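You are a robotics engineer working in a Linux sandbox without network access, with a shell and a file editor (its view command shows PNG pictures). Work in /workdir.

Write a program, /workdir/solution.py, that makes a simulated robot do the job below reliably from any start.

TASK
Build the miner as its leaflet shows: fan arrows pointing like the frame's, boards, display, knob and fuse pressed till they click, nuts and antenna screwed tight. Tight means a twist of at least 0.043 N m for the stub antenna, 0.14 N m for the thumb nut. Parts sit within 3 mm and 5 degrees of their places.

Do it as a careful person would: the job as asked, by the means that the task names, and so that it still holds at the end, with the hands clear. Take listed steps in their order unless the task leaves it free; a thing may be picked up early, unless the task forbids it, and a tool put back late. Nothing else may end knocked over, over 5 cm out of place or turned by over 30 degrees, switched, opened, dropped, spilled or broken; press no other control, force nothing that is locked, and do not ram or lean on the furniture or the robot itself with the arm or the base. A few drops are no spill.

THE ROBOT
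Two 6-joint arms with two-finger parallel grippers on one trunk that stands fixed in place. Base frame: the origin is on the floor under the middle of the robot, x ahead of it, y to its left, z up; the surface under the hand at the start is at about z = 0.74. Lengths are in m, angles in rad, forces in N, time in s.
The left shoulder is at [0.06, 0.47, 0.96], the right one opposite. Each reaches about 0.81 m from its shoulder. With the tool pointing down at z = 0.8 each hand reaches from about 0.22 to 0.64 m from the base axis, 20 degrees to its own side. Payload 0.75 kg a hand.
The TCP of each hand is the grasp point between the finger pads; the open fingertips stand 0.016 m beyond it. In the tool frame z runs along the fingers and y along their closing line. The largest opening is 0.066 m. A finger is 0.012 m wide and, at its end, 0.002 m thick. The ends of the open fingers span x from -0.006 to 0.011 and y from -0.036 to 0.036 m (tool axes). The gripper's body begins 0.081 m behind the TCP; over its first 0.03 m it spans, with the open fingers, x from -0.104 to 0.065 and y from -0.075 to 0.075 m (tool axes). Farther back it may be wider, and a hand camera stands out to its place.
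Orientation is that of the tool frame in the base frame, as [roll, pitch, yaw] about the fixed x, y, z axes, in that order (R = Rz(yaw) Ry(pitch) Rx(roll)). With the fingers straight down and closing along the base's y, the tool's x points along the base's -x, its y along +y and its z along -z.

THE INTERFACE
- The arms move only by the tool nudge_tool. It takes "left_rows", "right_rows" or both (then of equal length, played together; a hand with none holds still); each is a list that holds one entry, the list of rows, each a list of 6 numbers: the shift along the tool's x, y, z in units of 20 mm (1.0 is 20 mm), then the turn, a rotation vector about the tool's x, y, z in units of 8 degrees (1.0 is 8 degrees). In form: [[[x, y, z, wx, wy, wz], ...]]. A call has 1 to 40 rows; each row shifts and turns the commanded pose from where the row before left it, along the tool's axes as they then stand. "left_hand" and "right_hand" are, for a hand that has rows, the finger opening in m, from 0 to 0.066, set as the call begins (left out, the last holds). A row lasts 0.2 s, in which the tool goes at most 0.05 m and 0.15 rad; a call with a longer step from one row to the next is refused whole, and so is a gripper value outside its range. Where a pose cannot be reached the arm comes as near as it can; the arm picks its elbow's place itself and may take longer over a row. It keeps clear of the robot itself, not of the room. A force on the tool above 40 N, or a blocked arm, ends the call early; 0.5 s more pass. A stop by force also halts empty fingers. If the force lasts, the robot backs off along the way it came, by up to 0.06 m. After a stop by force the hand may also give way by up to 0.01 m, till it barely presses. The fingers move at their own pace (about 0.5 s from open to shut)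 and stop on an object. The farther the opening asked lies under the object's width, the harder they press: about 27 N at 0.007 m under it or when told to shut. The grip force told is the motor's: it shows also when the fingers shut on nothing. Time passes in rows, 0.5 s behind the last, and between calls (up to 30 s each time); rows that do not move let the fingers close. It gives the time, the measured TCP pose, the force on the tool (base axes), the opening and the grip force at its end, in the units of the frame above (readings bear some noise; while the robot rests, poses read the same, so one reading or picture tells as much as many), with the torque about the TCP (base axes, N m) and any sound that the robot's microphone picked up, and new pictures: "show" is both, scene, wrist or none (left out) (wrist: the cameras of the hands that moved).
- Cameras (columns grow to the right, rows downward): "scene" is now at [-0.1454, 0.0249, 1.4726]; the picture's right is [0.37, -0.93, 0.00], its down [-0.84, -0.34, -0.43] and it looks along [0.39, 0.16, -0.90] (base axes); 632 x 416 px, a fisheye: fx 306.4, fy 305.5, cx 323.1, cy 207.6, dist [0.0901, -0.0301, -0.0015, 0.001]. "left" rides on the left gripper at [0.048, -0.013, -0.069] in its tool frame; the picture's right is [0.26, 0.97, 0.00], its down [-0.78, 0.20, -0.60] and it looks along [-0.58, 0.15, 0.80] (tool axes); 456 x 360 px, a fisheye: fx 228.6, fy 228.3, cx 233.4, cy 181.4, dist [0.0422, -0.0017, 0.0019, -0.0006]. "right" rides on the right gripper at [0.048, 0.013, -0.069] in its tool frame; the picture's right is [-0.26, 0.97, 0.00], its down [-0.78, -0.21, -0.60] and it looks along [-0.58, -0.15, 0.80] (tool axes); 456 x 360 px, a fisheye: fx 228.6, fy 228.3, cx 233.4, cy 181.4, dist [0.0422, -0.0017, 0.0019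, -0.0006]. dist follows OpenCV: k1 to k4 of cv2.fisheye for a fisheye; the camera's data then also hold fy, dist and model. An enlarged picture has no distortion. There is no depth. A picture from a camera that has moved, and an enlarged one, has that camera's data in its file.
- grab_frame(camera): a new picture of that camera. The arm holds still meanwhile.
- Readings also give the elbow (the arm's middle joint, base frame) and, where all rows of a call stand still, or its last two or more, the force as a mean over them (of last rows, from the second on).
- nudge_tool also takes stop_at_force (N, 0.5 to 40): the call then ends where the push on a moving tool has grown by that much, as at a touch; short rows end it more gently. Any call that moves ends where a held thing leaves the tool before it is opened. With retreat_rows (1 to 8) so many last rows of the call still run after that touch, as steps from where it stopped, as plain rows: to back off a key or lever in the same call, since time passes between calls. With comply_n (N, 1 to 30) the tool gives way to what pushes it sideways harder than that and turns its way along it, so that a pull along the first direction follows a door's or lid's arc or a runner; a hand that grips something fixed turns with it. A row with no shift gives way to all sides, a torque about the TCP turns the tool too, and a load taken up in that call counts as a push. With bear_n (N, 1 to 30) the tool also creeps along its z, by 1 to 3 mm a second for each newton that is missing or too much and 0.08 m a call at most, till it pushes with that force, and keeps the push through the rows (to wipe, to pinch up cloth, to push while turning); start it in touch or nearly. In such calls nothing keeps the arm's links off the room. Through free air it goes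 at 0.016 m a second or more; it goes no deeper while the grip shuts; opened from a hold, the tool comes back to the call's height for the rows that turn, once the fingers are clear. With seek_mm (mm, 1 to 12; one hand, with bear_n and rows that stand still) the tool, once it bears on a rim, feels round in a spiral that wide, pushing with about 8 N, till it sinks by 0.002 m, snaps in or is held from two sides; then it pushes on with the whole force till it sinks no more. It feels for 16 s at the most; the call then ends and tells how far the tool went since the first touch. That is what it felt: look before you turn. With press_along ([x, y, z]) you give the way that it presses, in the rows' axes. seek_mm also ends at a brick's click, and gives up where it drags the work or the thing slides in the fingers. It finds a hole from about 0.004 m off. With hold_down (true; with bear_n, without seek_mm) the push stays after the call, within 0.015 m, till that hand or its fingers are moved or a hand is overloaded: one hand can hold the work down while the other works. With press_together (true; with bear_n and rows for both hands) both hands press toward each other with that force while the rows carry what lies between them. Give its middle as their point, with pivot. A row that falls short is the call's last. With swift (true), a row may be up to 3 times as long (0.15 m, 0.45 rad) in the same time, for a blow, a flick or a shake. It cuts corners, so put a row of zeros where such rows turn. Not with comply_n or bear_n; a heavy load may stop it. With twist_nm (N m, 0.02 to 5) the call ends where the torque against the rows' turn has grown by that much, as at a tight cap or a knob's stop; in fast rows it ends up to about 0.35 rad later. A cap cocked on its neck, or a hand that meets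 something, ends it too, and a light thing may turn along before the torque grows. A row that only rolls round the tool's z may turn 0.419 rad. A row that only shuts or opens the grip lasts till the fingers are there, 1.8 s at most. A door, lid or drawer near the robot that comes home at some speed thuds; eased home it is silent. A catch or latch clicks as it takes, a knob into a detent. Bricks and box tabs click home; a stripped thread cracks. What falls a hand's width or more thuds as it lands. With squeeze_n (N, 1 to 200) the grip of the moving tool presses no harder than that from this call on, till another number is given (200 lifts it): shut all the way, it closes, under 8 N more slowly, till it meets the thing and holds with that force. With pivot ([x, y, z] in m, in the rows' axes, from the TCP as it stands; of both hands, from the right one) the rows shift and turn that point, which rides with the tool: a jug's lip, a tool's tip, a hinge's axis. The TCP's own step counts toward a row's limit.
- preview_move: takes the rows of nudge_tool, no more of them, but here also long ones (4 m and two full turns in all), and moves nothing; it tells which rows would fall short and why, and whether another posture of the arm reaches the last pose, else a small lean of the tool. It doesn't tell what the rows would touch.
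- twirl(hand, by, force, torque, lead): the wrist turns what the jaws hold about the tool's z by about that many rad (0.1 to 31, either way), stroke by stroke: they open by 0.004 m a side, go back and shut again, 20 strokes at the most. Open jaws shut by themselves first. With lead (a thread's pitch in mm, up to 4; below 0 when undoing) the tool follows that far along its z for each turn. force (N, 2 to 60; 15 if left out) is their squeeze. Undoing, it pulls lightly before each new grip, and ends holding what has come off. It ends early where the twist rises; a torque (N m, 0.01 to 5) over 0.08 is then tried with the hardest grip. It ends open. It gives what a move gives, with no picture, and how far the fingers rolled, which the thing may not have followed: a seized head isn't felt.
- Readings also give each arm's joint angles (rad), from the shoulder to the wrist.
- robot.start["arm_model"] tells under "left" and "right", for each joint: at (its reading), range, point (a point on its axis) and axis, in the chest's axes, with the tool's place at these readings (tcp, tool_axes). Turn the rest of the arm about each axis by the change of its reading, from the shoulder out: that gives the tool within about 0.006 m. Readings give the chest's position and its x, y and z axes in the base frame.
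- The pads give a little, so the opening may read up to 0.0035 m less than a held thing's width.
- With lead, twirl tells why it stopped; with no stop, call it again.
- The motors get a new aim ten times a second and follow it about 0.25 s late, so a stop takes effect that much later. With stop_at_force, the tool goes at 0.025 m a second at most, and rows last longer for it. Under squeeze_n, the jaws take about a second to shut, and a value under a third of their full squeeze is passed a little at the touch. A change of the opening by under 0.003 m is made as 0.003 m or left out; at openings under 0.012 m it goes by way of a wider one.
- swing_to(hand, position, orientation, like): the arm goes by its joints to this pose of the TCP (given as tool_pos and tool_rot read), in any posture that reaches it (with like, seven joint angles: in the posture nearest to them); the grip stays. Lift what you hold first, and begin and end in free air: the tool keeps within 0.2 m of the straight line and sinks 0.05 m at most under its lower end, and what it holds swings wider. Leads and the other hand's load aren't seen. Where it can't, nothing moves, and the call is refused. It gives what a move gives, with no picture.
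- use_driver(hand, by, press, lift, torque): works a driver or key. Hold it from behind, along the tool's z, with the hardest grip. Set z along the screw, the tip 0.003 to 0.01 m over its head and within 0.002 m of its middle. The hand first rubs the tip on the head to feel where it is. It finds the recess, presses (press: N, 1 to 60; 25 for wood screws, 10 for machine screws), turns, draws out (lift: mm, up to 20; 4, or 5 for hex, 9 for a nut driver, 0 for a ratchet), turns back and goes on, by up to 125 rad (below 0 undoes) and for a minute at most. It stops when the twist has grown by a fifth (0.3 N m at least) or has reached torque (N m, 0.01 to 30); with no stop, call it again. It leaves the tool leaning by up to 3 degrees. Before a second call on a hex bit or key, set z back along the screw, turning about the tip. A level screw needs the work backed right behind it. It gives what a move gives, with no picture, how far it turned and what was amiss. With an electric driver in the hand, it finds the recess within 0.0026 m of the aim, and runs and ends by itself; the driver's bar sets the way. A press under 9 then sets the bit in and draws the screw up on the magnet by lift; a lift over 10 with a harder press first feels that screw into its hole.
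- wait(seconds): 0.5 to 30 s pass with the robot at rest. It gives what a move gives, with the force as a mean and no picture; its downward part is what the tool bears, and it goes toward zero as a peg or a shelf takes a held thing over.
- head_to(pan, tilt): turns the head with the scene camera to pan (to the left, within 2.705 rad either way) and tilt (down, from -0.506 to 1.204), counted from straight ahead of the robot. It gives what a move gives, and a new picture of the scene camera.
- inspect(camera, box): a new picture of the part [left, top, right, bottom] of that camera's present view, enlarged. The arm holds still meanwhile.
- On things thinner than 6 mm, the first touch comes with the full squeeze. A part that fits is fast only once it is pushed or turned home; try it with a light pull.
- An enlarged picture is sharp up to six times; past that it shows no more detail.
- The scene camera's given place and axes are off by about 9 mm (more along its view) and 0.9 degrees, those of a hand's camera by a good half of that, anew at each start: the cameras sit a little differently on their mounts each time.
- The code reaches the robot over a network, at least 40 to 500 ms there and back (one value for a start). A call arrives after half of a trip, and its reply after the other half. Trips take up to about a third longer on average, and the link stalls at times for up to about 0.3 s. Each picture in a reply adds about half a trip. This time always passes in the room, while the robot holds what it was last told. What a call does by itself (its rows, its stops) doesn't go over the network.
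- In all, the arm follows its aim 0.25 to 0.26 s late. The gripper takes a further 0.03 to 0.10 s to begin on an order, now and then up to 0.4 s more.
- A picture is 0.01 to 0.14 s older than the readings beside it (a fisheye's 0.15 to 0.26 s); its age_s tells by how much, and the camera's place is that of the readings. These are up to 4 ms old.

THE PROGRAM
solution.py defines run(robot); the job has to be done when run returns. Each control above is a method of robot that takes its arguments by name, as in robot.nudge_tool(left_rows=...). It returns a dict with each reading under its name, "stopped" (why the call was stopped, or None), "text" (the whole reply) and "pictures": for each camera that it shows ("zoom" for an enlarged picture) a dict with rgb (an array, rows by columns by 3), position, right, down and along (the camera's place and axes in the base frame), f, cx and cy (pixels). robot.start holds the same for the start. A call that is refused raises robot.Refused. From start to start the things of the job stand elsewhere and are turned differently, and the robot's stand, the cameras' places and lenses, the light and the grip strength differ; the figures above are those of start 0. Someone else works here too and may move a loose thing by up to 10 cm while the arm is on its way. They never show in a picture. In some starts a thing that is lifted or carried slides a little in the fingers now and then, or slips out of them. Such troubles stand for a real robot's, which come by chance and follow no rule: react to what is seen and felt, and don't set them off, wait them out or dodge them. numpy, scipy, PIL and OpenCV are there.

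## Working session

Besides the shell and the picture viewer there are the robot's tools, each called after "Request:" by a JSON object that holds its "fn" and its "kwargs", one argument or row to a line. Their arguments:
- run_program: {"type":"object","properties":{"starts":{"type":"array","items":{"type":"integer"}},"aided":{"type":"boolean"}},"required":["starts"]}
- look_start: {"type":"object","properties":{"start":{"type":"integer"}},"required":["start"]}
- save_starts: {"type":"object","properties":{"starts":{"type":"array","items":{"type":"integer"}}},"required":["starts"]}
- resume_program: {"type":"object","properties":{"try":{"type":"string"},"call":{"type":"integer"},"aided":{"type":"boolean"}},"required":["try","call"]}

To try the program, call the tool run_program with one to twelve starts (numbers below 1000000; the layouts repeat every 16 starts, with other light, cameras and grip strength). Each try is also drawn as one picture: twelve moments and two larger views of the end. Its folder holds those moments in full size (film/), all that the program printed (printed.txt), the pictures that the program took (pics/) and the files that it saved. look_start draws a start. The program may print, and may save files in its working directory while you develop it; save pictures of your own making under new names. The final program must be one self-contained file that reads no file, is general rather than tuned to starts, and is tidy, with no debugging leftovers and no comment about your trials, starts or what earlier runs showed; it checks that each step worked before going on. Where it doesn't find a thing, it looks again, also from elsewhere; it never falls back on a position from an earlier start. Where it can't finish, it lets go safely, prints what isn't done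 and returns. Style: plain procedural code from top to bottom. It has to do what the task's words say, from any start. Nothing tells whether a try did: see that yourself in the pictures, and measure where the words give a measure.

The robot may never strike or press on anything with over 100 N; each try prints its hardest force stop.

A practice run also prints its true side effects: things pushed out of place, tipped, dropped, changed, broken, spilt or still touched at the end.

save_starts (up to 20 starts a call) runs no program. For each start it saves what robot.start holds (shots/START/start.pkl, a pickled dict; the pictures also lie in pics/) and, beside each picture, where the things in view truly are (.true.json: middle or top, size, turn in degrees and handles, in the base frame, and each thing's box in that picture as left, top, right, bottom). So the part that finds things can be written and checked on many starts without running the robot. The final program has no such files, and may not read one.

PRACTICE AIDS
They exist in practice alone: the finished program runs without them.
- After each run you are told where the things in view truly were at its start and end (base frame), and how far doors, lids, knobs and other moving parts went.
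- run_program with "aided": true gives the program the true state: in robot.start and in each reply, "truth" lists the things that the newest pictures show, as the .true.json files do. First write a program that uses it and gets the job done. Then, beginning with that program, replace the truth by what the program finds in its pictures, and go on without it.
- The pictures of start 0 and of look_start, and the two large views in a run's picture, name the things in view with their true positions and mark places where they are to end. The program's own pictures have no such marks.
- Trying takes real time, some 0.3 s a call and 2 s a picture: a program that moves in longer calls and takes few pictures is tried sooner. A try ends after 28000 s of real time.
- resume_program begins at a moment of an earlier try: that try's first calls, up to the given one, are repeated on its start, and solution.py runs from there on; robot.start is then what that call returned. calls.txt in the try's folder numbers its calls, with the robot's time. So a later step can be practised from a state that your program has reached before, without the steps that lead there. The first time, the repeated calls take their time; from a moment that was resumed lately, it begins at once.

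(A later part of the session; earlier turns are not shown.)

```bash
cd /workdir && cat src/80_job.py src/52_kinds.py; grep -n -i "panel" src/30_models.py src/66_find.py; cat /tmp/new.py; cat /tmp/p2.py
```

```text
# ---------------------------------------------------------------- the job

COVERS = ("deck", "control board")


def carry_out(job, plan):
    if np.isinf(plan.cost):
        raise Trouble("no hand can take the part where it has to go")
    log('PLAN', plan.action.__name__, plan.thing.name, plan.arm.name, {k: v for k, v in vars(plan).items() if k in ('grasp', 'next_grasp', 'room')}, 'cost', round(plan.cost, 1), plan.thing.T[:2, 3], [getattr(plan, k)[:3, 3] for k in ('spot', 'meeting') if hasattr(plan, k)])  #D
    job.surveyed = False
    if plan.thing.state == "loose" and plan.action not in (shove, screw_on):
        pick(job, plan)
    plan.action(job, plan)


def lying_on(job, thing):
    above = apply(thing.T, thing.kind.dots) + np.arange(2, 30, 3)[:, None, None] * MM * UP
    return [t for name in COVERS for t in loose(job, name)
            if t is not thing and thing.name != "deck" and distances(above, [(t.model, t.T)]).min() < 1 * MM]


def hindrances(job, name):
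    """The loose parts that may hide or hem in the parts of this sort, the likeliest first."""
    if not loose(job, name):
        return [t for cover_name in COVERS for t in loose(job, cover_name) if on_table(t.kind, t.T) is t.T]
    dots = np.vstack([apply(t.T, t.kind.dots) for t in loose(job, name)])
    movable = [t for t in job.things if t.state == "loose" and t.name != name and t.kind and t.kind.rests]
    gaps = [distances(dots, [(t.model, t.T)]).min() for t in movable]
    beside = [movable[i] for i in np.argsort(gaps) if gaps[i] < 45 * MM]
    return [t for part in loose(job, name) for t in lying_on(job, part)] + beside


def moves(job, name, free):
    """The moves that may bring one of the `free` parts of a sort nearer to its place, the most useful first."""
    for thing in [t for t in free if t.tumbled]:
        yield best_plan(job, [thing])
        yield aside_plan(job, thing, [(thing.model, thing.T)])
    orderly = [t for t in free if not t.tumbled]
    yield best_plan(job, orderly)
    for thing in hindrances(job, name) + orderly:
        yield aside_plan(job, thing, [(thing.model, thing.T)])
    yield cheapest(shove_plan(job, thing) for thing in free if not thing.rack and thing.kind.rests + thing.kind.falls)


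def next_plan(job, name):
    """The next move toward fitting a part of this sort. Any move but the fitting itself needs a fresh survey of the table."""
    for held in [arm.held for arm in job.arms if arm.held]:
        plan = best_plan(job, [held]) if held.name == name else NO_PLAN
        return aside_plan(job, held) if np.isinf(plan.cost) else plan
    if not loose(job, name) and job.surveyed:
        look_around(job, name)
    for thing in filter(on_its_thread, loose(job, name)):
        return direct_plan(job, thing)
    free = [t for t in loose(job, name) if t.rack is miner(job)[0]] or [t for t in loose(job, name) if not lying_on(job, t)]
    if not job.surveyed:
        plan = cheapest(direct_plan(job, thing) for thing in [t for t in free if t.tumbled] or free)
        if plan.cost <= FERRY_COST:
            return plan
        survey(job)
        return next_plan(job, name)
    for plan in moves(job, name, free):
        if np.isfinite(plan.cost):
            return plan
    for thing in free:
        lose(job, thing)
    job.lost += [name] * (not free)
    raise Trouble(("no hand can take the %s to its place" if free else "a %s is not to be found") % name)


def free_racks(job):
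    """Draws a rack away from the robot's stand if the fingers could not get at all that is in it."""
    for rack in [t for t in racks(job) if len(racked(job, t)) > 1]:
        parts = racked(job, rack)
        lacks = STAND.high[0] + 37 * MM - min(t.T[0, 3] for t in parts)
        if lacks > 0:
            shifts = min(lacks + 6 * MM, 32 * MM) * np.array([(1, y, 0) for y in (0, 0.5, -0.5, 0.9, -0.9)])
            room = footprint_room(table_map(obstacles(job, [rack] + parts)[1:]), rack.model, shifted(rack.T, shifts))
            plan = easiest_pick(job, max(parts, key=lambda t: t.T[0, 3]))
            log('DRAW', rack.name, shifts[np.minimum(room, 10 * MM).argmax()] / MM, room / MM)  #D
            draw_rack(job, plan, shifts[np.minimum(room, 10 * MM).argmax()])


def find_frame(job):
    for held in [arm.held for arm in job.arms if arm.held]:
        carry_out(job, aside_plan(job, held))
    if not job.surveyed:
        survey(job)
    look_around(job, "frame")
    if lacking(job, "frame"):
        raise Trouble("the frame is not to be found")
    return loose(job, "frame")[0]


def get_ready(job):
    """Learns the errors of arms and cameras, and then takes stock of the table."""
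    for arm in sorted(job.arms, key=lambda a: -a.side * tool(a)[1, 3]):
        glide(job, arm, PARKED)
    frame = find_frame(job)
    for arm in job.arms:
        sight_fingers(job, arm)
    learn_errors(job, frame, 9)
    job.things = [frame]
    survey(job)
    for name in RACKED:
        look_around(job, name)
    stage(job, 'ready')  #D


def set_up_frame(job):
    """Brings the frame to where both hands reach it, first clearing that place."""
    frame = find_frame(job)
    free_racks(job)
    place, done = work_place(job, frame), []
    for thing in [t for part in place.first for t in lying_on(job, part) + [part]]:
        if not any(thing is t for t in done):
            carry_out(job, aside_plan(job, thing, [(MINER, place.T)]))
            done.append(thing)
    if place.new:
        carry_out(job, ferry_plan(job, frame, place.T[None], lambda spots, scene: np.zeros(1)))
    if norm((frame.T - landmark(job, job.mark))[:3, 3]) > 20 * MM:
        learn_errors(job, frame, 4)
    frame.state = "fitted"
    stage(job, 'frame')  #D


def fit_all(job, k):
    for _ in range(16):
        if not free_seats(job, k):
            return
        carry_out(job, next_plan(job, k.name))
        stage(job, k.name.replace(' ', ''))  #D
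    raise Stuck("no hand can take the %s to its place" % k.name)


def get_clear(job):
    """Takes the hands up from whatever they are at, opening those that pinch something without carrying it."""
    for arm in job.arms:
        if not arm.held and arm.squeeze > 5 and arm.opening > 0.35:
            set_fingers(job, arm, arm.opening + 10, rows=3)
        lift_clear(job, arm, 0)


def persevere(job, step, *arguments):
    """Does a step of the job. After each mishap it gets clear, takes a fresh look at the table and goes on from there."""
    for attempt in range(12):
        try:
            if attempt:
                get_clear(job)
                survey(job)
            return step(job, *arguments)
        except Trouble as trouble:
            job.trouble = str(trouble)
            log('TROUBLE', trouble); stage(job, 'trouble')  #D
    raise Stuck(job.trouble)


def withdraw(job):
    """Sets down what the hands hold and parks them. If there is no way to do that, they just open."""
    try:
        get_clear(job)
        for held in [arm.held for arm in job.arms if arm.held]:
            carry_out(job, aside_plan(job, held))
        park(job)
    except (Trouble, job.robot.Refused):
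        for arm in job.arms:
            set_fingers(job, arm, arm.opening + 12)


def run(robot):
    job = new_job(robot)
    try:
        persevere(job, get_ready)
        persevere(job, set_up_frame)
        for k in list(KINDS.values())[1:]:
            persevere(job, fit_all, k)
    except (Stuck, robot.Refused) as reason:
        print("Stopped:", reason)
        log('STUCK', reason)  #D
    withdraw(job)
    undone = ["%s (%d)" % (k.name, len(free_seats(job, k))) for k in KINDS.values() if free_seats(job, k)]
    print("Not fitted: " + ", ".join(undone) if undone else "The miner is built.")

# ---------------------------------------------------------------- how each part is held and where it belongs

LEANS = (0, -10, 10, -20, 20, -30, 30, -38, 38, -46, 46)


def grasps(width, x, y, z, closings, leans=LEANS, ahead=0.0, lying=pose(), fine=True):
    """Grasps with the fingertips over (x, y) and their lowest corner at the height z of a part at the pose `lying`.

    Those that are not `fine` serve only to move it on the table."""
    return [(inv(lying) @ at(x, y, z + 5 * abs(np.sin(lean * DEG)), pointing_down(yaw * DEG, lean * DEG))
             @ at(ahead) @ inv(FINGERTIPS), width, fine) for yaw in closings for lean in leans]


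def kind(name, m, holds, turns=1, base=None, seats=(), depth=0, pins=((0, 0, 0),), drop=0, rests=(pose(),), falls=(),
         blocks=(), push=0, twist=0, run=0, pitch=0.8, looks=None):
    """A sort of part, which looks the same after each of `turns` even turns and is set down at the poses `rests`.

    It goes to the `seats` on its `base`, where its `pins` enter `depth` millimetres higher up. There it is let go
    `drop` millimetres short, or it needs a push or a twist. If it falls, it may come to lie at the poses `falls`;
    it is then taken by one of its `blocks`, which are boxes with the axes along which the fingers can shut on them."""
    poses, widths, fine = map(np.array, zip(*holds))
    return Record(name=name, model=m, looks=looks or m, size=norm(m.high - m.low) / MM, dots=dotted(m, 6), grasps=poses,
                  widths=widths, fine=fine, extra=2.0 * ~fine, off_table={}, base=base, seats=np.array(seats),
                  turns=at(R=rz(np.arange(turns) * 2 * np.pi / turns)), depth=depth, pins=np.array(pins) * MM, drop=drop,
                  rests=rests, falls=falls, blocks=blocks, push=push, twist=twist, run=run, pitch=pitch)


def on_side(y, z, angle=90):
    return at(0, y, z, rx(angle * DEG))


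def on_end(x, z, angle=-90):
    return at(x, 0, z, ry(angle * DEG))


ALONG_X, ALONG_Y = (90, -90), (0, 180)
FUSE_FLAT, DISPLAY_AT_REST, BAR_OVER = on_side(12.5, 2.5), on_side(0, -2.1, 21.3), on_side(0, 8, 180)
FAN_ROLLS = [at(z=30, R=rx(a * DEG)) @ at(z=-30) for a in (0, 90, -90, 180)]
KINDS = {k.name: k for k in (
    kind("frame", FRAME, grasps(7.6, 0, 0, 9, ALONG_Y, LEANS[:5])),
    kind("fan", FAN, grasps(20, 0, 0, 45, ALONG_X), 1, "frame", [at(a * 66.55, 0, 14) for a in BOTH], 70,
         ((0, -30, 0), (0, 30, 0)), drop=1, falls=(on_end(30, 10), on_end(-30, 10, 90), *FAN_ROLLS[1:]),
         blocks=[("x", -10, 10, -28, 28, 0, 60), ("y", -10, 10, -30, 30, 3, 57), ("z", -10, 10, -27, 27, 0, 60)]),
    kind("fan guard", GUARD, grasps(2.5, 0, 0, 59, (0,), LEANS[:7]), 2, "frame",
         [at(a * 80.7, 0, 14, rz(90 * DEG)) for a in BOTH], 70, ((-32, 0, 0), (32, 0, 0)), drop=4, rests=(), looks=GRILLE,
         falls=(on_side(34.5, 1.25),), blocks=[("xy", -32.5, 32.5, -1.25, 1.25, 0, 69)]),
    kind("hash board", BOARD, grasps(1.7, -11, 0, 51, ALONG_Y, LEANS[:5]), 1, "frame",
         [at(0, y, 10.5) for y in (0, 22, -22)], 36.4, ((-51, 0, 7), (51, 0, 7)), rests=(), push=34, looks=FINNED_BOARD,
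         falls=(on_side(35.2, 10.9), on_side(-35.2, 1.9, -88)),
         blocks=[("yz", -51.5, 51.5, -0.85, 0.85, 7, 63.4), ("y", -44, 44, -10.9, 1.4, 10, 47.6),
                 ("z", -44, 44, -10.9, -0.85, 10, 47.6), *(("xy", x - 5, x + 5, -3.5, 3.5, 56.6, 64.3) for x in (-30, 30))]),
    kind("bus bar", BAR, grasps(12, 0, 0, 1.5, (0,)) + grasps(60, 0, 0, 1.5, (90,), fine=False), 2, "frame",
         [at(a * 30, 0, 74.8, rz(90 * DEG)) for a in BOTH], 7.7, ((-22, 0, 0), (22, 0, 0)),
         falls=(on_side(4, 6),), blocks=[("xyz", -30, 30, -6, 6, 0, 8)]),
    kind("side panel", PANEL, grasps(3.2, 0, 0, 63, (0,), LEANS[:9]), 2, "frame", [at(0, a * 39.5, 6.2) for a in BOTH], 77.8,
         ((-60, 0, 0), (60, 0, 0)), drop=2, rests=(), blocks=[("y", -60, 60, -1.6, 1.6, 0, 77)]),
    kind("deck", DECK, grasps(7.6, 0, 30, 14, ALONG_Y), 1, "frame", [at(0, 0, 84)], 8.4, ((-70, -38, 0), (70, 38, 0)),
         blocks=[("y", -33.8, 33.8, 26.2, 33.8, 20, 27.9), ("z", -85, 85, -45, 45, 0, 2)]),
    kind("thumb nut", NUT, grasps(19.8, 0, 0, 5.5, (0,), ahead=1.5), 18, "deck", [at(a * 70, a * 38, 2) for a in BOTH], 6.4,
         twist=0.14, run=36, falls=(on_end(8, 9.9), on_side(0, 13, 180)),
         blocks=[("y", -0.5, 0.5, -9.9, 9.9, 4, 13), ("z", -4, 4, -4, 4, 0, 13)]),
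    kind("control board", CONTROL, grasps(6, -10, 6, 2.6, ALONG_Y, LEANS[:7]) + grasps(16.4, -10, 6, 2.6, ALONG_X, fine=False)
         + grasps(6, -10, 6, 2.6, ALONG_Y, LEANS[7:], fine=False), 1, "deck", [at(-6, -16, 8.4)], 4.1,
         ((-28, 16, 0), (28, -16, 0)), push=30, blocks=[("yz", -32, 32, -20, 20, 0, 1.6)]),
    kind("display", DISPLAY, grasps(36, 0, 3, 4.5, ALONG_X)
         + grasps(20, 0, -2.8, 1.5, ALONG_Y, lying=DISPLAY_AT_REST, fine=False),
         1, "control board", [at(-10, 0, 3.2)], 5.6, ((-6, 6, 0), (6, 6, 0)), rests=(DISPLAY_AT_REST,), push=30,
         falls=(on_side(0, 12, 180),), blocks=[("xyz", -18, 18, -10, 10, 6, 12)]),
    kind("knob", KNOB, grasps(15.8, 0, 0, 3, (0,), ahead=1), 18, "control board", [at(20, 2, 8)], 9.1, push=30,
         falls=(on_end(7, 7.9), on_side(0, 13.6, 180)),
         blocks=[("y", -0.5, 0.5, -7.9, 7.9, 0, 13.3), ("z", -5, 5, -5, 5, 0, 13.6)]),
    kind("antenna", ANTENNA, grasps(12.6, 0, 0, 11, (0,), ahead=1.5), 18, "deck", [at(-64, 24, 5)], 5.3, twist=0.043, run=18,
         falls=(on_end(20, 6.4),), blocks=[("y", -0.5, 0.5, -6.3, 6.3, 2, 32)]),
    kind("fuse", FUSE, grasps(5, 0, 0, 10.5, (0,), LEANS[:5]) + grasps(19.1, 0, 0, 10.5, (90,), LEANS[:5])
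         + grasps(19.1, 0, -0.5, 0.9, ALONG_X, lying=FUSE_FLAT) + grasps(18.7, 0, 3, 0.7, ALONG_Y, lying=FUSE_FLAT, fine=False),
         2, "deck", [at(59, -22, 5.5)], 6.5, ((-7, 0, 0), (7, 0, 0)), rests=(FUSE_FLAT,), push=30,
         blocks=[("xy", -9.55, 9.55, -2.5, 2.5, 6.4, 18.7)]))}

src/30_models.py:72:PANEL = model([box(GLASS, -60, 60, -1.5, 1.5, 0, 76.9, clear=True), box(TEAL, -52, 52, -1.6, 1.6, 70, 77)])
src/30_models.py:135:PANEL_RACK = rack_model(68, 58, 24, [(-42, 33.4, 1.6), (-14, 33.4, 1.6), (14, 60.9, 1.8), (42, 60.9, 1.8)])
src/66_find.py:172:          "panel rack": (PANEL_RACK, [("fan guard", at(0, y, 5)) for y in (-42, -14)]
src/66_find.py:173:                         + [("side panel", at(0, y, 5)) for y in (14, 42)])}
src/66_find.py:191:    looks_of("panel rack", filled("panel rack"), "teal", 80, 0.04, (0, 28, 80), 20, enough=0.38),
STRIP = at(z=73.5)
def tint_step(shot, T, known):
    """How much greener a picture is just inside the outline of a panel's glass than just outside."""
    t = np.linspace(0, 1, 24)
    rims = [[np.r_[np.c_[np.full(24, -60 - d), 0 * t, 66 * t], np.c_[np.full(24, 60 + d), 0 * t, 66 * t],
                  np.c_[110 * t - 55, 0 * t, np.full(24, -d)]] * MM for d in ds] for ds in ((-2, -4), (2, 4))]
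    points = apply(T, np.array(rims))
    uv = pixels(shot, points).reshape(-1, 2)
    depth = cast(known, shot, uv)[0]
    seen = ((depth > apply(inv(shot.T), points.reshape(-1, 3))[:, 2] - 5 * MM) & (uv > 0).all(1) & (uv < shot.size).all(1)).reshape(4, -1).all(0)
    colour = chroma(cv2.remap(shot.balanced, uv.reshape(4, -1, 2).astype(np.float32), None, cv2.INTER_LINEAR))
    step = colour[2:].mean(0) - colour[:2].mean(0)
    return step, seen
exec(open('/workdir/dev/edge.py').read().split("\nif __name__")[0])
exec(open('/tmp/new.py').read())
rows=[]
for i in map(int,sys.argv[1:]):
    job,arm,shot,close,k,near=load_case(i); T=pickle.load(open(f'/tmp/edge_{i}.pkl','rb'))[1][0]
    A=np.arange(0,360,4)*DEG; sc=[]; Ts=[]
    for s in (shot,close):
        known=in_view(job,s); Tv=pulled_in(s,k,T,known,(45,90,180),0.3).T; Ts.append(Tv)
        out=[tint_step(s,Tv@STRIP@at(R=rx(a))@inv(STRIP),known) for a in A]
        sc.append([np.mean(np.clip(st@(1,-0.3),-.06,.06)*se) for st,se in out])
        if i in (4,5): print('  step',np.median(out[0][0],0)*100, out[0][0].std(0)*100,out[0][1].mean())
    sc=np.array(sc)*100
    P=T@STRIP@at(R=rx(A))@inv(STRIP); low=carried(P,k.dots)[...,2].min(1)-TABLE; room=distances(carried(P,k.dots),known_things(job)).min(1)
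    tot=sc.sum(0)-10*(low<-6*MM); o=np.argsort(-tot); b=o[0]; sec=[j for j in o if abs(wrap(A[j]-A[b]))>0.4][0]
    print(i,'angle',round(wrap(A[b])/DEG),sc[:,b],'second',round(wrap(A[sec])/DEG),sc[:,sec],'at0',sc[:,0],'mid',(apply(P[b],k.model.middle)/MM).round(),'low',round(low[b]/MM),'room',round(room[b]/MM))
    rows.append(np.hstack([tile(s,k,Tv@STRIP@at(R=rx(A[b]))@inv(STRIP),in_view(job,s),str(i),260) for s,Tv in zip((shot,close),Ts)]))
rows+=[rows[0]*0]*(-len(rows)%3)
cv2.imwrite('dev/m.jpg',np.vstack([np.hstack(rows[i:i+3]) for i in range(0,len(rows),3)]))
```

```bash
cd /workdir && cat dev/t_inj.py; echo ------; cat dev/t_inj4.py; echo -----; cat dev/ev.sh; cat dev/hooks.py; ls runs | sed 's/_start.*//' | uniq -c | tail -22; cat src/55_motion.py
```

```text
INJ = Record(rng=np.random.default_rng(int(os.getcwd().split('start')[-1]) + 1000 * int(os.getcwd().split('/')[-1][:3])), arm=None, done=[])
START = int(os.getcwd().split('start')[-1])
NAMES = ['fan', 'fan guard', 'hash board', 'bus bar'] if START in (16, 21, 27, 19, 22, 25) else ['deck', 'thumb nut', 'control board', 'display', 'knob', 'antenna', 'fuse']
ODDS = {'frame': 0, 'fan': 0.6, 'fan guard': 0.7, 'hash board': 0.5, 'bus bar': 0.6, 'side panel': 0.2, 'deck': 0.3, 'thumb nut': 0.6}
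def screw(job, work): work.arm.held = None
_play, _shut_on = play, shut_on
def shut_on(job, arm, k, g, T, way):
    _shut_on(job, arm, k, g, T, way); INJ.arm = None
    if k.name not in INJ.done and INJ.rng.uniform() < ODDS.get(k.name, 0.7):
        INJ.count, INJ.arm = int(INJ.rng.integers(5, 26)), arm
def play(job, arm, aims, rest=1, opening=None, **options):
    if arm is INJ.arm and arm.held and len(aims):
        if len(aims) > INJ.count + 1:
            n, INJ.arm = INJ.count, None; INJ.done.append(arm.held.name)
            _play(job, arm, aims[:n + 1], rest=0)
            _play(job, arm, aims[n + 1:n + 2], rest=2, opening=arm.width + 6)
            log('INJECT', arm.held.name, (tool(arm) @ arm.grip)[:3, 3].round(3).tolist(), 'in frame', [((inv(f.T) @ tool(arm) @ arm.grip)[:3, 3] / MM).round() for f in fitted(job, 'frame')])
            reply = _play(job, arm, [], rest=4, opening=0); lose_aim(arm)
            return reply
        INJ.count = max(INJ.count - len(aims), 0)
    return _play(job, arm, aims, rest, opening, **options)

def run(robot):
    job = new_job(robot)
    persevere(job, get_ready)
    persevere(job, set_up_frame)
    for k in list(KINDS.values())[1:]:
        try:
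            if fitted(job, k.base) and k.name in NAMES: persevere(job, fit_all, k)
        except (Stuck, robot.Refused) as reason:
            log('STUCK', reason); withdraw(job)
    withdraw(job)
    print(INJ.done, 'undone', ["%s (%d)" % (k.name, len(free_seats(job, k))) for k in KINDS.values() if free_seats(job, k) and k.name in NAMES])
run = guarded(run)
------

START = int(os.getcwd().split('start')[-1])
INJ = Record(rng=np.random.default_rng(START + 1000 * int(os.getcwd().split('/')[-1][:3])), arm=None, done=[], lifts=Counter())
NAMES = ['fan guard', 'side panel']
WHICH = {'fan guard': int(INJ.rng.integers(1, 3)), 'side panel': int(INJ.rng.integers(1, 3))}
_play, _shut_on = play, shut_on
def shut_on(job, arm, k, g, T, way):
    _shut_on(job, arm, k, g, T, way); INJ.arm = None
    if not fitted(job, 'frame'): return
    INJ.lifts[k.name] += 1
    if k.name not in INJ.done and INJ.lifts[k.name] == WHICH.get(k.name):
        INJ.count, INJ.arm = int(INJ.rng.integers(6, 16)), arm
def play(job, arm, aims, rest=1, opening=None, **options):
    if arm is INJ.arm and arm.held and len(aims):
        if len(aims) > INJ.count + 1:
            n, INJ.arm = INJ.count, None; INJ.done.append(arm.held.name)
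            _play(job, arm, aims[:n + 1], rest=0)
            _play(job, arm, aims[n + 1:n + 2], rest=2, opening=arm.width + 6)
            log('INJECT', arm.held.name, (tool(arm) @ arm.grip)[:3, 3].round(3).tolist(), 'from', arm.held.T[:3, 3])
            reply = _play(job, arm, [], rest=4, opening=0); lose_aim(arm)
            return reply
        INJ.count = max(INJ.count - len(aims), 0)
    return _play(job, arm, aims, rest, opening, **options)

def fit_some(job, k):
    for _ in range(12):
        if len(fitted(job, k.name)) >= (len(k.seats) if k.name == 'fan guard' else WHICH[k.name]): return
        carry_out(job, next_plan(job, k.name)); stage(job, k.name.replace(' ', ''))
    raise Stuck('loops')

def look_around(job, name, _f=look_around):
    if not INJ.done: _f(job, name)

def run(robot):
    job = new_job(robot)
    persevere(job, get_ready)
    persevere(job, set_up_frame)
    for name in NAMES:
        for attempt in range(3):
            try:
                if attempt: get_clear(job); survey(job)
                fit_some(job, KINDS[name]); break
            except Trouble as trouble:
                log('TROUBLE', trouble); stage(job, 'trouble')
            except Stuck as reason:
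                log('STUCK', reason); break
        else:
            log('STUCK', name)
        withdraw(job); job.lost = []
    print(INJ.done, WHICH, [len(fitted(job, n)) for n in NAMES])
run = guarded(run)
-----
#!/bin/bash
# ev.sh RUN: one line of events per start
for d in /workdir/runs/$1*; do echo "== $(basename $d) L$(( ${d##*start} % 16 )) $(tail -1 $d/log.txt | cut -c1-6) fitted $(grep -c FITTED $d/log.txt) pokes $(grep -c poked $d/log.txt)"
grep -E "INJECT|FOUND|TROUBLE|ERROR|DRAW|REFUSED|gone|stopped|thud|crack|STUCK|HAND" $d/log.txt | sed -E 's/ +/ /g; s/; the commanded pose.*//; s/line [0-9]+, in //g' | cut -c1-${2:-190}; done

# ======== development aids (not part of the final program)
import pickle, time, os, sys
np.set_printoptions(precision=2, suppress=True, linewidth=220)
LOG = open('log.txt', 'w', buffering=1); T_REAL = time.time(); NPIC = [0]
def log(*a): print(f'[{time.time()-T_REAL:4.0f}]', *a, file=LOG)
def mmdeg(s): return np.r_[s[:3] / MM, s[3:] / DEG].round(2)
def called(job, control, arguments, reply):
    job.calls = getattr(job, 'calls', 0) + 1; job.reply = reply
    extra = [l for l in reply['text'].split('\n') if l and not l.startswith(("stops so far", "clock", 'left_', 'right_', 'chest', 'head', 'left joints', 'right joints'))]
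    if 'left the' in (reply['stopped'] or ''): log('  HAND at', [(a.name, tool(a)[:3, 3].round(3), round(a.opening, 1), a.held and a.held.name, a.held and a.held.T[:3, 3].round(3)) for a in job.arms if a.name in reply['stopped']])
    if (reply['stopped'] or extra) and control not in ('inspect', 'head_to'): log('  call', job.calls, control, reply['stopped'], ' | '.join(e for e in extra if e[-25:] not in (reply['stopped'] or ''))[:300])
def checkpoint(job, name):
    d = {k: v for k, v in vars(job).items() if k not in ('robot', 'reply')}
    pickle.dump(d, open(f'cp_{name}.pkl', 'wb')); log('checkpoint', name, 'call', job.calls)
def restore(robot, path):
    job = Record(**pickle.load(open(path, 'rb'))); job.robot = robot; take_readings(job, robot.start); return job
def gam(im, g=0.65): return (255 * (im / 255.) ** g).astype(np.uint8)
def overlay(shot, items, k=2, others=()):
    im = cv2.resize(gam(shot.rgb), None, fx=k, fy=k, interpolation=cv2.INTER_CUBIC)
    for n, (m, T) in enumerate(items):
        e = edge_samples(m, T, shot, [x for j, x in enumerate(items) if j != n] + list(others), 700)
        for u, v in (e.uv + 0.5) * k - 0.5: cv2.circle(im, (int(round(u * 16)), int(round(v * 16))), 9, [(255, 0, 255), (0, 255, 255), (255, 0, 0), (0, 80, 255)][n % 4], -1, cv2.LINE_AA, 4)
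    return im
def show(name, shot, items=(), others=()):
    if shot is None: return
    NPIC[0] += 1; cv2.imwrite(f'o{NPIC[0]:03d}_{name}.jpg', overlay(shot, items, 1.5, others)[..., ::-1])
def keep(name, shot, **kw):
    if shot is None: return
    NPIC[0] += 1
    pickle.dump(dict(picture=dict(rgb=shot.rgb, f=shot.f, cx=shot.centre[0], cy=shot.centre[1]), T=shot.T, eye=shot.eye.name, **kw), open(f's{NPIC[0]:03d}_{name}.pkl', 'wb'))
TRACE=[]
def trace(job, arm, *a):
    TRACE.append((arm.name, arm.q.copy(), arm.aim.copy(), *a))
def dump_trace(): pickle.dump(TRACE, open('trace.pkl','wb'))
def true_things(job, layout=0):
    tr=pickle.load(open('/workdir/dev/truth.pkl','rb'))[layout]
    out=[(t['name'],pose((*t['centre'][:2],t['foot_top_z'][0]),rz(t['yaw']*DEG))) for t in tr]
    A=landmark(job,0)@inv(out[0][1])
    return [(n,A@T) for n,T in out]
def log_locate(job, shots, items, terms, around):
    if shots and shots[0].size[0] > 1000: return
    for j, it in enumerate(items):
        log('    locate', j, mmdeg(it.step), ' '.join(f'{s.eye.name[0]}:{t.found.score:.2f}/{t.found.count}/w{t.weight:.1f}' for s, t in zip(shots, terms[j::len(items)])))
    ims=[]
    for k, s in enumerate(shots):
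        ims.append(overlay(s, [(t.item.model, t.found.T) for t in terms[k*len(items):(k+1)*len(items)]], 632 / s.size[0], list(around) + hands(job)))
    NPIC[0] += 1; cv2.imwrite(f'o{NPIC[0]:03d}_c{job.calls}.jpg', np.hstack(ims)[..., ::-1])
    pickle.dump(dict(shots=[dict(picture=dict(rgb=s.rgb, f=s.f, cx=s.centre[0], cy=s.centre[1]), T=s.T, eye=s.eye.name) for s in shots],
        items=[(NAME_OF.get(len(i.model.corners)), i.T, i.step) for i in items], around=[(NAME_OF.get(len(m.corners)), T) for m, T in around], hands=[(a.side, a.opening, tool(a)) for a in job.arms]), open(f's{NPIC[0]:03d}.pkl', 'wb'))
NAME_OF={len(k.model.corners):k.name for k in KINDS.values()}
def stage(job, name, work=None):
    job.work = work; checkpoint(job, f'{job.calls:04d}_{name}')
def restore(robot, path):
    job = Record(**pickle.load(open(glob.glob('/workdir/runs/'+path)[0], 'rb'))); job.robot = robot; take_readings(job, robot.start)
    job.last_seen = getattr(job, 'last_seen', {}); job.searches = getattr(job, 'searches', 0); job.threads = getattr(job, 'threads', {}); job.wedged = getattr(job, "wedged", None)
    for a in job.arms: a.tries = getattr(a, 'tries', 0)
    for t in job.things:
        if t.name in MOVABLE and not (t.tumbled and hasattr(t.kind, "extra")): t.kind = MOVABLE[t.name]; t.model = t.kind.model
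    return job
import glob
def guarded(f):
    def run(robot):
        try: f(robot)
        except Exception:
            import traceback; t = traceback.format_exc().split('\n'); log('ERROR', ' < '.join(l.strip().split(', ',1)[1] for l in t[::-1] if l.startswith('  File')), '::', t[-2]); print(t[-2])
    return run
def log_survey(job, shot):
    log('  survey lacking', [n for n in LOOKS if lacking(job, n)], 'scenery', len(job.scenery), 'strange', len(job.strange), 'blind', len(job.blind))
    NPIC[0] += 1; im = overlay(shot, known_things(job), 1)
    for m, T in job.scenery:
        for a, b in zip(pixels(shot, apply(T, m.starts)), pixels(shot, apply(T, m.ends))): cv2.line(im, tuple(map(int, a)), tuple(map(int, b)), (255, 255, 0), 2)
    for p in pixels(shot, job.blind): cv2.circle(im, tuple(map(int, p)), 3, (255, 255, 255), -1)
    cv2.imwrite(f'o{NPIC[0]:03d}_survey.jpg', (im[130:880, 200:2200] if shot.size[0] > 1000 else im)[..., ::-1])
    cv2.imwrite(f'p{NPIC[0]:03d}.jpg', shot.rgb[..., ::-1], [cv2.IMWRITE_JPEG_QUALITY, 97]); pickle.dump(dict(f=shot.f, cx=shot.centre[0], cy=shot.centre[1], T=shot.T), open(f'p{NPIC[0]:03d}.pkl', 'wb'))
def log_fallen(job, k, overview, shot, best):
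    NPIC[0] += 1; ims = []
    for s in (overview, shot):
        im = overlay(s, [(k.looks, best.T)] if best else [], 1, in_view(job, s))
        if s is overview:
            u, v = pixels(s, apply(best.T, k.model.middle) if best else on_level(shot, shot.size / 2, TABLE)[0]); h = int(50 + k.size * 1.2)
            im = cv2.getRectSubPix(im, (2 * h, 2 * h), (float(u), float(v)))
        ims.append(cv2.resize(im, (500, 500)))
    cv2.imwrite(f'o{NPIC[0]:03d}_fallen.jpg', np.hstack(ims)[..., ::-1])
    pickle.dump(dict(picture=dict(rgb=shot.rgb, f=shot.f, cx=shot.centre[0], cy=shot.centre[1]), T=shot.T, hands=[(a.side, a.opening, tool(a)) for a in job.arms]), open(f'f{NPIC[0]:03d}.pkl', 'wb'))
      1 085
      1 086
      1 087
      1 088
      1 089
      4 090
      6 091
      1 092
      6 093
      6 094
      6 095
      6 096
      6 097
      1 098
      3 099
      4 100
      3 101
      3 102
      6 103
      6 104
      6 105
      8 106

# ---------------------------------------------------------------- talking to the robot

def read_pose(reply, name):
    return pose(reply[name + "_tool_pos"], Rotation.from_euler("xyz", reply[name + "_tool_rot"]).as_matrix())


def take_readings(job, reply):
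    for arm in job.arms:
        told = np.delete(reply[arm.name + "_joint angles"], 2)
        solved = joints_for(arm.side, read_pose(reply, arm.name))
        arm.q = solved if np.abs(solved - told).max() < 1.0 * DEG else told
        arm.opening = reply[arm.name + "_opening"] / MM
        arm.squeeze = reply[arm.name + "_finger_force"]
        arm.force = np.array(reply[arm.name + "_contact_force"])
        arm.twist = reply[arm.name + "_torque"][2]


def call(job, control, **arguments):
    reply = getattr(job.robot, control)(**arguments)
    called(job, control, arguments, reply)  #D
    if control != "inspect":
        take_readings(job, reply)
        job.clicks += "snap" in reply["text"] or "click" in reply["text"]
        for arm in job.arms:
            arm.sure = arm.sure and arm.name + " hand out of reach" not in reply["text"]
            if reply["stopped"]:
                lose_aim(arm)
    return reply


def tool(arm):
    return true_tool(arm, arm.q)


def other(job, arm):
    return job.arms[arm is job.arms[0]]


# ---------------------------------------------------------------- moving an arm

def on_grid(T):
    """A pose as the robot stores it, so that the commanded pose can be followed without drift."""
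    angles = np.round(Rotation.from_matrix(T[:3, :3]).as_euler("xyz"), 3)
    return np.round(T[:3, 3], 4), angles


def aim_pose(arm, aim):
    p, angles = on_grid(tool_at(arm.side, aim))
    return pose(p, Rotation.from_euler("xyz", angles).as_matrix())


def rows_to(A, B):
    step = gap(A, B)
    n = int(max(norm(step[:3]) / 0.048, norm(step[3:]) / 0.145)) + 1
    rows = []
    for k in range(n):
        R = moved(A, step * k / n)[:3, :3]
        rows.append(np.r_[R.T @ step[:3] / 0.02, R.T @ step[3:] / (8 * DEG)] / n)
    return rows


def play(job, arm, aims, rest=1, opening=None, **options):
    """Commands the joint angles `aims`, a row each, and then stands still for `rest` rows."""
    rows = []
    for aim in aims:
        rows += rows_to(aim_pose(arm, arm.aim), aim_pose(arm, aim))
        arm.aim = aim
    rows += [np.zeros(6)] * rest
    if opening is not None:
        options[arm.name + "_hand"] = float(np.clip(opening, 0, 66)) * MM
    while rows:
        reply = call(job, "nudge_tool", **{arm.name + "_rows": [np.array(rows[:40]).tolist()]}, **options)
        rows = rows[40:]
        if reply["stopped"]:
            break
    return reply


def lose_aim(arm):
    """After the robot has moved the command by itself, it is known only from the readings."""
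    arm.goal, arm.lead, arm.sure = arm.q.copy(), np.zeros(6), False
    arm.aim = arm.goal - sag(arm.side, arm.goal)


def lead_to(arm, q):
    """The command for the next posture, which lies ahead of it by the joints' sag and friction."""
    arm.lead = np.clip(arm.lead + 3 * (q - arm.goal), -PLAY, PLAY)
    arm.goal = q
    return q - sag(arm.side, q) + arm.lead


def check_move(job, mover, reply):
    """Raises Trouble if a hand has lost its load, or if something has held up the arm that moved."""
    stop = reply["stopped"] or ""
    for arm in job.arms:
        told = "left the" in stop and "(" + other(job, arm).name not in stop
        if arm.held and (told or arm.opening < max(arm.width - 6, 0.35)):
            thing, arm.held = arm.held, None
            thing.T = tool(arm) @ arm.grip
            lose(job, thing)
            raise Trouble("the %s has slipped from the %s hand" % (thing.name, arm.name))
    if (stop and "left the" not in stop) or norm((tool(mover) - true_tool(mover, mover.goal))[:3, 3]) > 30 * MM:
        lose_aim(mover)
        raise Trouble("something is in the way of the %s arm" % mover.name)


def glide(job, arm, q):
    """Goes straight to a posture by the joints, which is exact and also makes the commanded pose known."""
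    aim = lead_to(arm, q)
    p, angles = on_grid(tool_at(arm.side, aim))
    try:
        reply = call(job, "swing_to", hand=arm.name, position=p.tolist(), orientation=angles.tolist(),
                     like=np.insert(aim, 2, 0).tolist())
        if not reply["stopped"]:
            arm.aim, arm.sure = aim, True
    except job.robot.Refused:
        log('  REFUSED')  #D
        reply = play(job, arm, np.linspace(arm.aim, aim, int(np.abs(aim - arm.aim).max() / 0.13) + 2)[1:])
        if "out of reach" in reply["text"]:
            lose_aim(arm)
            raise Trouble("the %s arm comes too near the robot" % arm.name)
    check_move(job, arm, reply)


def follow(job, arm, path, calm=False, **options):
    """Takes the joints through a path of postures.

    With `calm` the command falls back at the end, so that the arm does not creep on while pictures are taken."""
    if not arm.sure:
        glide(job, arm, arm.goal)
    aims = [lead_to(arm, q) for q in path]
    if calm:
        aims += [aims[-1]] * 3 + [aims[-1] - 0.8 * arm.lead]
        arm.lead = 0.2 * arm.lead
    check_move(job, arm, play(job, arm, aims, **options))


def eased(n):
    t = np.arange(1, n + 1) / n
    return t - 0.8 * np.sin(2 * np.pi * t) / (2 * np.pi)


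def straight(arm, start, T, pace):
    """The postures of a straight line between two tool poses, about `pace` millimetres apart."""
    step = gap(start, T)
    n = int(max(norm(step[:3]) / (pace * MM), norm(step[3:]) / min(0.08, pace * DEG))) + 1
    return posture(arm, np.array([moved(start, t * step) for t in eased(n)]))


def line(job, arm, *stations, pace=8, **options):
    """Goes in straight lines through some tool poses."""
    path = np.vstack([straight(arm, A, B, pace) for A, B in zip((true_tool(arm, arm.goal), *stations), stations)])
    if leeway(arm, path).min() < -0.1:
        raise Trouble("a straight move leaves the arm's reach")
    follow(job, arm, path, **options)


def set_fingers(job, arm, opening, rows=4, **options):
    return play(job, arm, [], rest=rows, opening=opening, **options)


def nudge(job, arm, shift):
    glide(job, arm, posture(arm, shifted(true_tool(arm, arm.goal), shift * MM)))


def lack(arm, T, points):
    """How far some points of the tool are beside, and how far over, where they would be at the pose T, in millimetres."""
    error = (apply(tool(arm), points) - apply(T, points)) / MM
    return norm(error[:, :2]).max(), error[:, 2].mean()


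def arrive(job, arm, T, points, within):
    """Comes down to the tool pose T, again and again, till the readings put `points` where they belong.

    Each stroke turns every joint through its friction in the same way, so what it lacks repeats and can be learnt."""
    down = posture(arm, T) - posture(arm, raised(T, 9))
    way = np.where((down < -0.1 * DEG) & (np.arange(6) != 1), -1, 1)
    stroke = way * np.maximum(way * down, LEAST_STROKE)
    for k in range(10):
        q = posture(arm, moved(T, arm.bias))
        glide(job, arm, q - stroke)
        glide(job, arm, q)
        aside, over = lack(arm, T, points)
        log('    arrive', k, round(over, 1), round(aside, 1))  #D
        if aside < within * (1 + 0.1 * k) and abs(over) < 1.2:
            return
        if k and max(aside, over) > (12 if k == 1 else 5):
            raise Trouble("something is in the way of the %s hand" % arm.name)
        arm.bias = np.clip(arm.bias + max(1 / (k + 1), 0.3) * gap(tool(arm), T), -MOST_BIAS, MOST_BIAS)


def ease_off(job, arm, q):
    """Takes the push off a hand that touches something in the posture q."""
    arm.goal, arm.lead = q, np.zeros(6)
    glide(job, arm, q)


def bear(job, arm, q, force, **options):
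    """Commands the posture q and as much beyond it as the joints give way when the tool pushes with `force`."""
    reached = tool_at(arm.side, q + np.vstack([np.zeros(6), 1e-5 * np.eye(6)]))
    tips = carried(reached, FINGERTIPS[None, :3, 3])[:, 0]
    torque = (tips[1:] - tips[0]) @ force / 1e-5
    aim = q - sag(arm.side, q) + torque / STIFFNESS + np.clip(torque / STIFFNESS, -PLAY, PLAY)
    return play(job, arm, arm.aim + eased(3)[:, None] * (aim - arm.aim), **options)
```

```bash
cd /workdir && for r in 093 095; do dev/ev.sh $r 150 | grep -v "call \|HAND at"; done
```

```text
== 093_start128 L0 [2460] fitted 17 pokes 46
[ 164] DRAW board rack [7.32 0. 0. ] [62. 62.79 62. 63.18 62. ]
[ 199] INJECT knob [0.456, 0.106, 0.84] in frame []
[ 199] TROUBLE the knob has slipped from the left hand
[ 431] INJECT hash board [0.305, 0.216, 0.825] in frame [array([174., -27., 85.])]
[ 431] TROUBLE the hash board has slipped from the left hand
[ 500] TROUBLE the hash board does not go in
[ 574] TROUBLE the hash board does not go in
[ 657] TROUBLE the hash board does not go in
[ 722] TROUBLE the fingers missed the hash board
[ 743] TROUBLE the fingers missed the hash board
[ 814] TROUBLE the hash board does not go in
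[ 814] STUCK the hash board does not go in
[ 897] TROUBLE the bus bar does not go in
[ 954] TROUBLE the bus bar does not go in
[1012] TROUBLE the bus bar does not sit right
[1065] TROUBLE the bus bar does not go in
[1125] TROUBLE the bus bar does not go in
[1267] INJECT deck [0.417, -0.024, 0.878] in frame [array([ -79., -147., 138.])]
[1268] TROUBLE the deck has slipped from the right hand
[1615] INJECT thumb nut [0.374, 0.003, 0.81] in frame [array([ -49., -107., 70.])]
[1615] TROUBLE the thumb nut has slipped from the left hand
[1873] INJECT control board [0.357, -0.136, 0.792] in frame [array([-179., -90., 52.])]
[1873] TROUBLE the control board has slipped from the right hand
[2008] TROUBLE a knob is not to be found
[2040] TROUBLE a knob is not to be found
[2076] TROUBLE a knob is not to be found
[2113] TROUBLE a knob is not to be found
[2149] TROUBLE a knob is not to be found
[2185] TROUBLE a knob is not to be found
[2223] TROUBLE a knob is not to be found
[2223] STUCK a knob is not to be found
== 093_start129 L1 [2183] fitted 13 pokes 13
[ 261] INJECT fan [0.275, 0.189, 0.78] in frame [array([173., 177., 40.])]
[ 262] TROUBLE the fan has slipped from the left hand
[ 483] INJECT hash board [0.319, 0.047, 0.852] in frame [array([ 52., 98., 112.])]
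[ 483] TROUBLE the hash board has slipped from the right hand
[ 735] TROUBLE no hand can take the hash board to its place
[ 886] TROUBLE no hand can take the hash board to its place
[1035] TROUBLE no hand can take the hash board to its place
[1177] TROUBLE no hand can take the hash board to its place
[1319] TROUBLE no hand can take the hash board to its place
[1451] TROUBLE no hand can take the hash board to its place
[1451] STUCK no hand can take the hash board to its place
[2183] ERROR play < play < follow < passes < travel < hover < fit_part < carry_out < fit_all < persevere < run < run :: UnboundLocalError: cannot acce
== 093_start130 L2 [1862] fitted 18 pokes 20
[ 431] INJECT hash board [0.265, 0.149, 0.794] in frame [array([ -0., 132., 54.])]
[ 431] TROUBLE the hash board has slipped from the left hand
[ 497] TROUBLE no hand can take the hash board to its place
[ 507] gone hash board 0.04931509092198769
[ 518] TROUBLE no hand can take the hash board to its place
[ 529] gone hash board 0.04842347705680611
[ 563] TROUBLE no hand can take the hash board to its place
[ 578] gone hash board 0.0022084580062143515
[ 591] TROUBLE no hand can take the hash board to its place
[ 603] gone hash board 0.04932010762519506
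[ 615] TROUBLE no hand can take the hash board to its place
[ 627] gone hash board 0.04846679150099292
[ 704] TROUBLE no hand can take the hash board to its place
[ 704] STUCK no hand can take the hash board to its place
[ 850] TROUBLE the deck is not where it was
[ 861] gone hash board 0.25531771845360063
[ 954] INJECT thumb nut [0.441, -0.059, 0.812] in frame [array([ 114., -115., 72.])]
[ 955] TROUBLE the thumb nut has slipped from the right hand
[1541] INJECT knob [0.401, -0.413, 0.783] in frame [array([ -34., -443., 43.])]
[1541] TROUBLE the knob has slipped from the right hand
[1609] INJECT antenna [0.36, -0.382, 0.815] in frame [array([ -61., -400., 75.])]
[1609] TROUBLE the antenna has slipped from the right hand
== 093_start132 L4 [1786] fitted 18 pokes 19
[ 214] INJECT thumb nut [0.398, 0.359, 0.804] in frame []
[ 215] TROUBLE the thumb nut has slipped from the left hand
[ 679] INJECT side panel [0.485, 0.153, 0.815] in frame [array([ 95., -205., 75.])]
[ 680] TROUBLE the side panel has slipped from the left hand
[ 728] INJECT deck [0.424, 0.029, 0.767] in frame [array([ -29., -146., 27.])]
[ 728] TROUBLE the deck has slipped from the right hand
[ 776] INJECT control board [0.452, -0.165, 0.768] in frame [array([-222., -175., 28.])]
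[ 777] TROUBLE the control board has slipped from the right hand
[ 811] TROUBLE a side panel is not to be found
[ 844] TROUBLE a side panel is not to be found
[ 878] TROUBLE a side panel is not to be found
[ 915] TROUBLE a side panel is not to be found
[ 915] STUCK a side panel is not to be found
[1683] INJECT fuse [0.409, -0.358, 0.781] in frame [array([-411., -151., 41.])]
[1684] TROUBLE the fuse has slipped from the right hand
== 093_start133 L5 [1932] fitted 16 pokes 16
[ 463] INJECT hash board [0.348, 0.175, 0.815] in frame [array([192., -24., 75.])]
[ 463] TROUBLE the hash board has slipped from the left hand
[ 554] TROUBLE no hand can take the hash board to its place
[ 565] gone hash board 0.015296110625639622
[ 637] gone hash board 0.2697781581403528
[ 744] TROUBLE the control board is not where it was
[ 781] TROUBLE a hash board is not to be found
[ 816] TROUBLE a hash board is not to be found
[ 852] TROUBLE a hash board is not to be found
[ 891] TROUBLE no hand can take the hash board to its place
[ 891] STUCK no hand can take the hash board to its place
[ 938] gone hash board 0.1350105423343738
[ 951] INJECT bus bar [0.717, -0.352, 0.879] in frame [array([-223., -515., 139.])]
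[ 952] TROUBLE the bus bar has slipped from the right hand
[ 976] TROUBLE the fingers missed the bus bar
[ 999] TROUBLE the fingers missed the bus bar
[1020] TROUBLE the fingers missed the bus bar
[1040] TROUBLE the fingers missed the bus bar
[1059] TROUBLE the bus bar lies otherwise than it seemed to
[1080] TROUBLE the fingers missed the bus bar
[1080] STUCK the fingers missed the bus bar
[1202] INJECT thumb nut [0.609, -0.401, 0.769] in frame [array([-298., -423., 29.])]
[1203] TROUBLE the thumb nut has slipped from the right hand
[1456] TROUBLE the thumb nut is not where it was
[1473] TROUBLE the thumb nut is not where it was
[1498] TROUBLE the thumb nut is not where it was
[1514] TROUBLE the thumb nut is not where it was
[1539] TROUBLE the thumb nut is not where it was
[1557] TROUBLE the thumb nut is not where it was
[1557] STUCK the thumb nut is not where it was
== 093_start134 L6 [1671] fitted 19 pokes 19
[ 171] DRAW board rack [12.92 0. 0. ] [66.38 65.97 62.76 60. 58.8 ]
[ 540] TROUBLE the bus bar is not where it was
[ 562] INJECT bus bar [0.439, -0.132, 0.842] in frame [array([-132., -177., 102.])]
[ 562] TROUBLE the bus bar has slipped from the right hand
[1192] INJECT control board [0.527, -0.262, 0.82] in frame [array([-241., -289., 80.])]
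[1192] TROUBLE the control board has slipped from the right hand
[1539] INJECT fuse [0.46, -0.085, 0.772] in frame [array([ -67., -216., 32.])]
[1539] TROUBLE the fuse has slipped from the right hand
[1565] TROUBLE the fuse has slipped from the left hand
== 095_start16 L0 [ 478] fitted 2 pokes 2
[ 148] DRAW board rack [13.01 0. 0. ] [56. 57.18 56. 58. 55.58]
[ 180] INJECT knob [0.355, 0.072, 0.846] in frame []
[ 181] TROUBLE the knob has slipped from the left hand
[ 206] FOUND knob [353. 71. 747.] up [0. 0. 1.] snapped True False 0.85
[ 222] TROUBLE the frame has slipped from the left hand
[ 310] INJECT fan [0.559, 0.405, 0.802] in frame [array([ 364., -300., 62.])]
[ 311] TROUBLE the fan has slipped from the left hand
[ 347] FOUND fan [592. 420. 770.] up [0. 0. 1.] snapped True False 1.22
[ 414] INJECT fan guard [0.381, 0.256, 0.795] in frame [array([ 216., -122., 55.])]
[ 415] TROUBLE the fan guard has slipped from the left hand
[ 463] FOUND fan guard [369. 281. 755.] up [-0.34 0.94 0.06] snapped False False 1.41
[ 478] ERROR forget < pick < carry_out < fit_all < persevere < run < run < shut_on < shut_on < take_hold < pick :: TypeError: can't multiply sequence 
== 095_start18 L2 [1046] fitted 8 pokes 11
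[ 268] INJECT thumb nut [0.496, -0.006, 0.808] in frame [array([164., -70., 68.])]
[ 268] TROUBLE the thumb nut has slipped from the right hand
[ 293] FOUND thumb nut [550. -26. 746.] up [ 0. 0. -1.] snapped True False 1.11
[ 422] TROUBLE the thumb nut has slipped from the right hand
[ 455] FOUND thumb nut [ 505. -426. 746.] up [ 0. 0. -1.] snapped True False 1.11
[ 508] TROUBLE the thumb nut has slipped from the right hand
[ 531] FOUND thumb nut [ 456. -438. 750.] up [1. 0. 0.] snapped True False 1.17
[ 542] TROUBLE the thumb nut has slipped from the right hand
[ 564] FOUND thumb nut [ 429. -435. 746.] up [ 0. 0. -1.] snapped True False 1.19
[ 674] TROUBLE the thumb nut has slipped from the right hand
[ 698] FOUND thumb nut [ 359. -113. 746.] up [0. 0. 1.] snapped True False 1.51
[ 859] INJECT knob [0.397, -0.42, 0.781] in frame [array([ -57., -450., 41.])]
[ 859] TROUBLE the knob has slipped from the right hand
[ 880] FOUND knob [ 396. -421. 747.] up [0. 0. 1.] snapped True False 0.74
[ 930] INJECT antenna [0.363, -0.37, 0.816] in frame [array([ -71., -392., 76.])]
[ 930] TROUBLE the antenna has slipped from the right hand
== 095_start21 L5 [1514] fitted 8 pokes 8
[ 214] INJECT fan [0.345, 0.278, 0.83] in frame [array([287., 9., 90.])]
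[ 215] TROUBLE the fan has slipped from the left hand
[ 260] FOUND fan [332. 290. 753.] up [-1. -0. -0.06] snapped False False 1.38
[ 396] INJECT fan guard [0.482, 0.191, 0.785] in frame [array([ 238., -146., 45.])]
[ 397] TROUBLE the fan guard has slipped from the left hand
[ 560] TROUBLE no hand can take the fan guard to its place
[ 655] TROUBLE no hand can take the fan guard to its place
[ 756] TROUBLE no hand can take the fan guard to its place
[ 860] TROUBLE no hand can take the fan guard to its place
[ 962] TROUBLE no hand can take the fan guard to its place
[1055] TROUBLE no hand can take the fan guard to its place
[1055] STUCK no hand can take the fan guard to its place
[1064] INJECT hash board [0.316, 0.196, 0.793] in frame [array([200., 15., 53.])]
[1064] TROUBLE the hash board has slipped from the left hand
[1192] FOUND hash board [313. 199. 781.] up [0. 0.05 1. ] snapped False True 0.56
[1204] TROUBLE the hash board has slipped from the left hand
[1298] FOUND hash board [343. 191. 786.] up [-0.27 0.15 0.95] snapped False False 0.52
== 095_start24 L8 [ 485] fitted 3 pokes 3
[ 223] TROUBLE the deck has slipped from the right hand
[ 267] FOUND deck [ 686. -247. 736.] up [-0.08 0.01 -1. ] snapped False False 0.71
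[ 306] FOUND deck [ 735. -220. 721.] up [-0.06 0.02 -1. ] snapped False False 0.34
[ 356] FOUND deck [ 752. -229. 754.] up [0. 0. 1.] snapped True False 1.29
[ 485] ERROR forget < look_at < take_hold < pick < carry_out < fit_all < persevere < run < run :: TypeError: can't multiply sequence by non-int of typ
== 095_start27 L11 [ 812] fitted 9 pokes 9
[ 236] INJECT fan [0.377, 0.317, 0.78] in frame [array([-14., 348., 40.])]
[ 237] TROUBLE the fan has slipped from the left hand
[ 276] FOUND fan [377. 317. 770.] up [0. 0. 1.] snapped True False 1.28
[ 357] INJECT fan guard [0.446, 0.164, 0.797] in frame [array([ 94., 218., 57.])]
[ 357] TROUBLE the fan guard has slipped from the left hand
[ 548] INJECT hash board [0.236, 0.141, 0.784] in frame [array([-107., 144., 44.])]
[ 549] TROUBLE the hash board has slipped from the left hand
[ 590] FOUND hash board [231. 138. 785.] up [-0.23 0.05 0.97] snapped False False 0.55
[ 740] INJECT bus bar [0.339, -0.09, 0.862] in frame [array([ 53., -54., 122.])]
[ 741] TROUBLE the bus bar has slipped from the right hand
[ 768] FOUND bus bar [ 356. -124. 744.] up [0. 0. 1.] snapped True False 1.12
== 095_start29 L13 [ 208] fitted 0 pokes 0
[ 208] ERROR forget < look_at < take_hold < pick < carry_out < fit_all < persevere < run < run :: TypeError: can't multiply sequence by non-int of typ
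```

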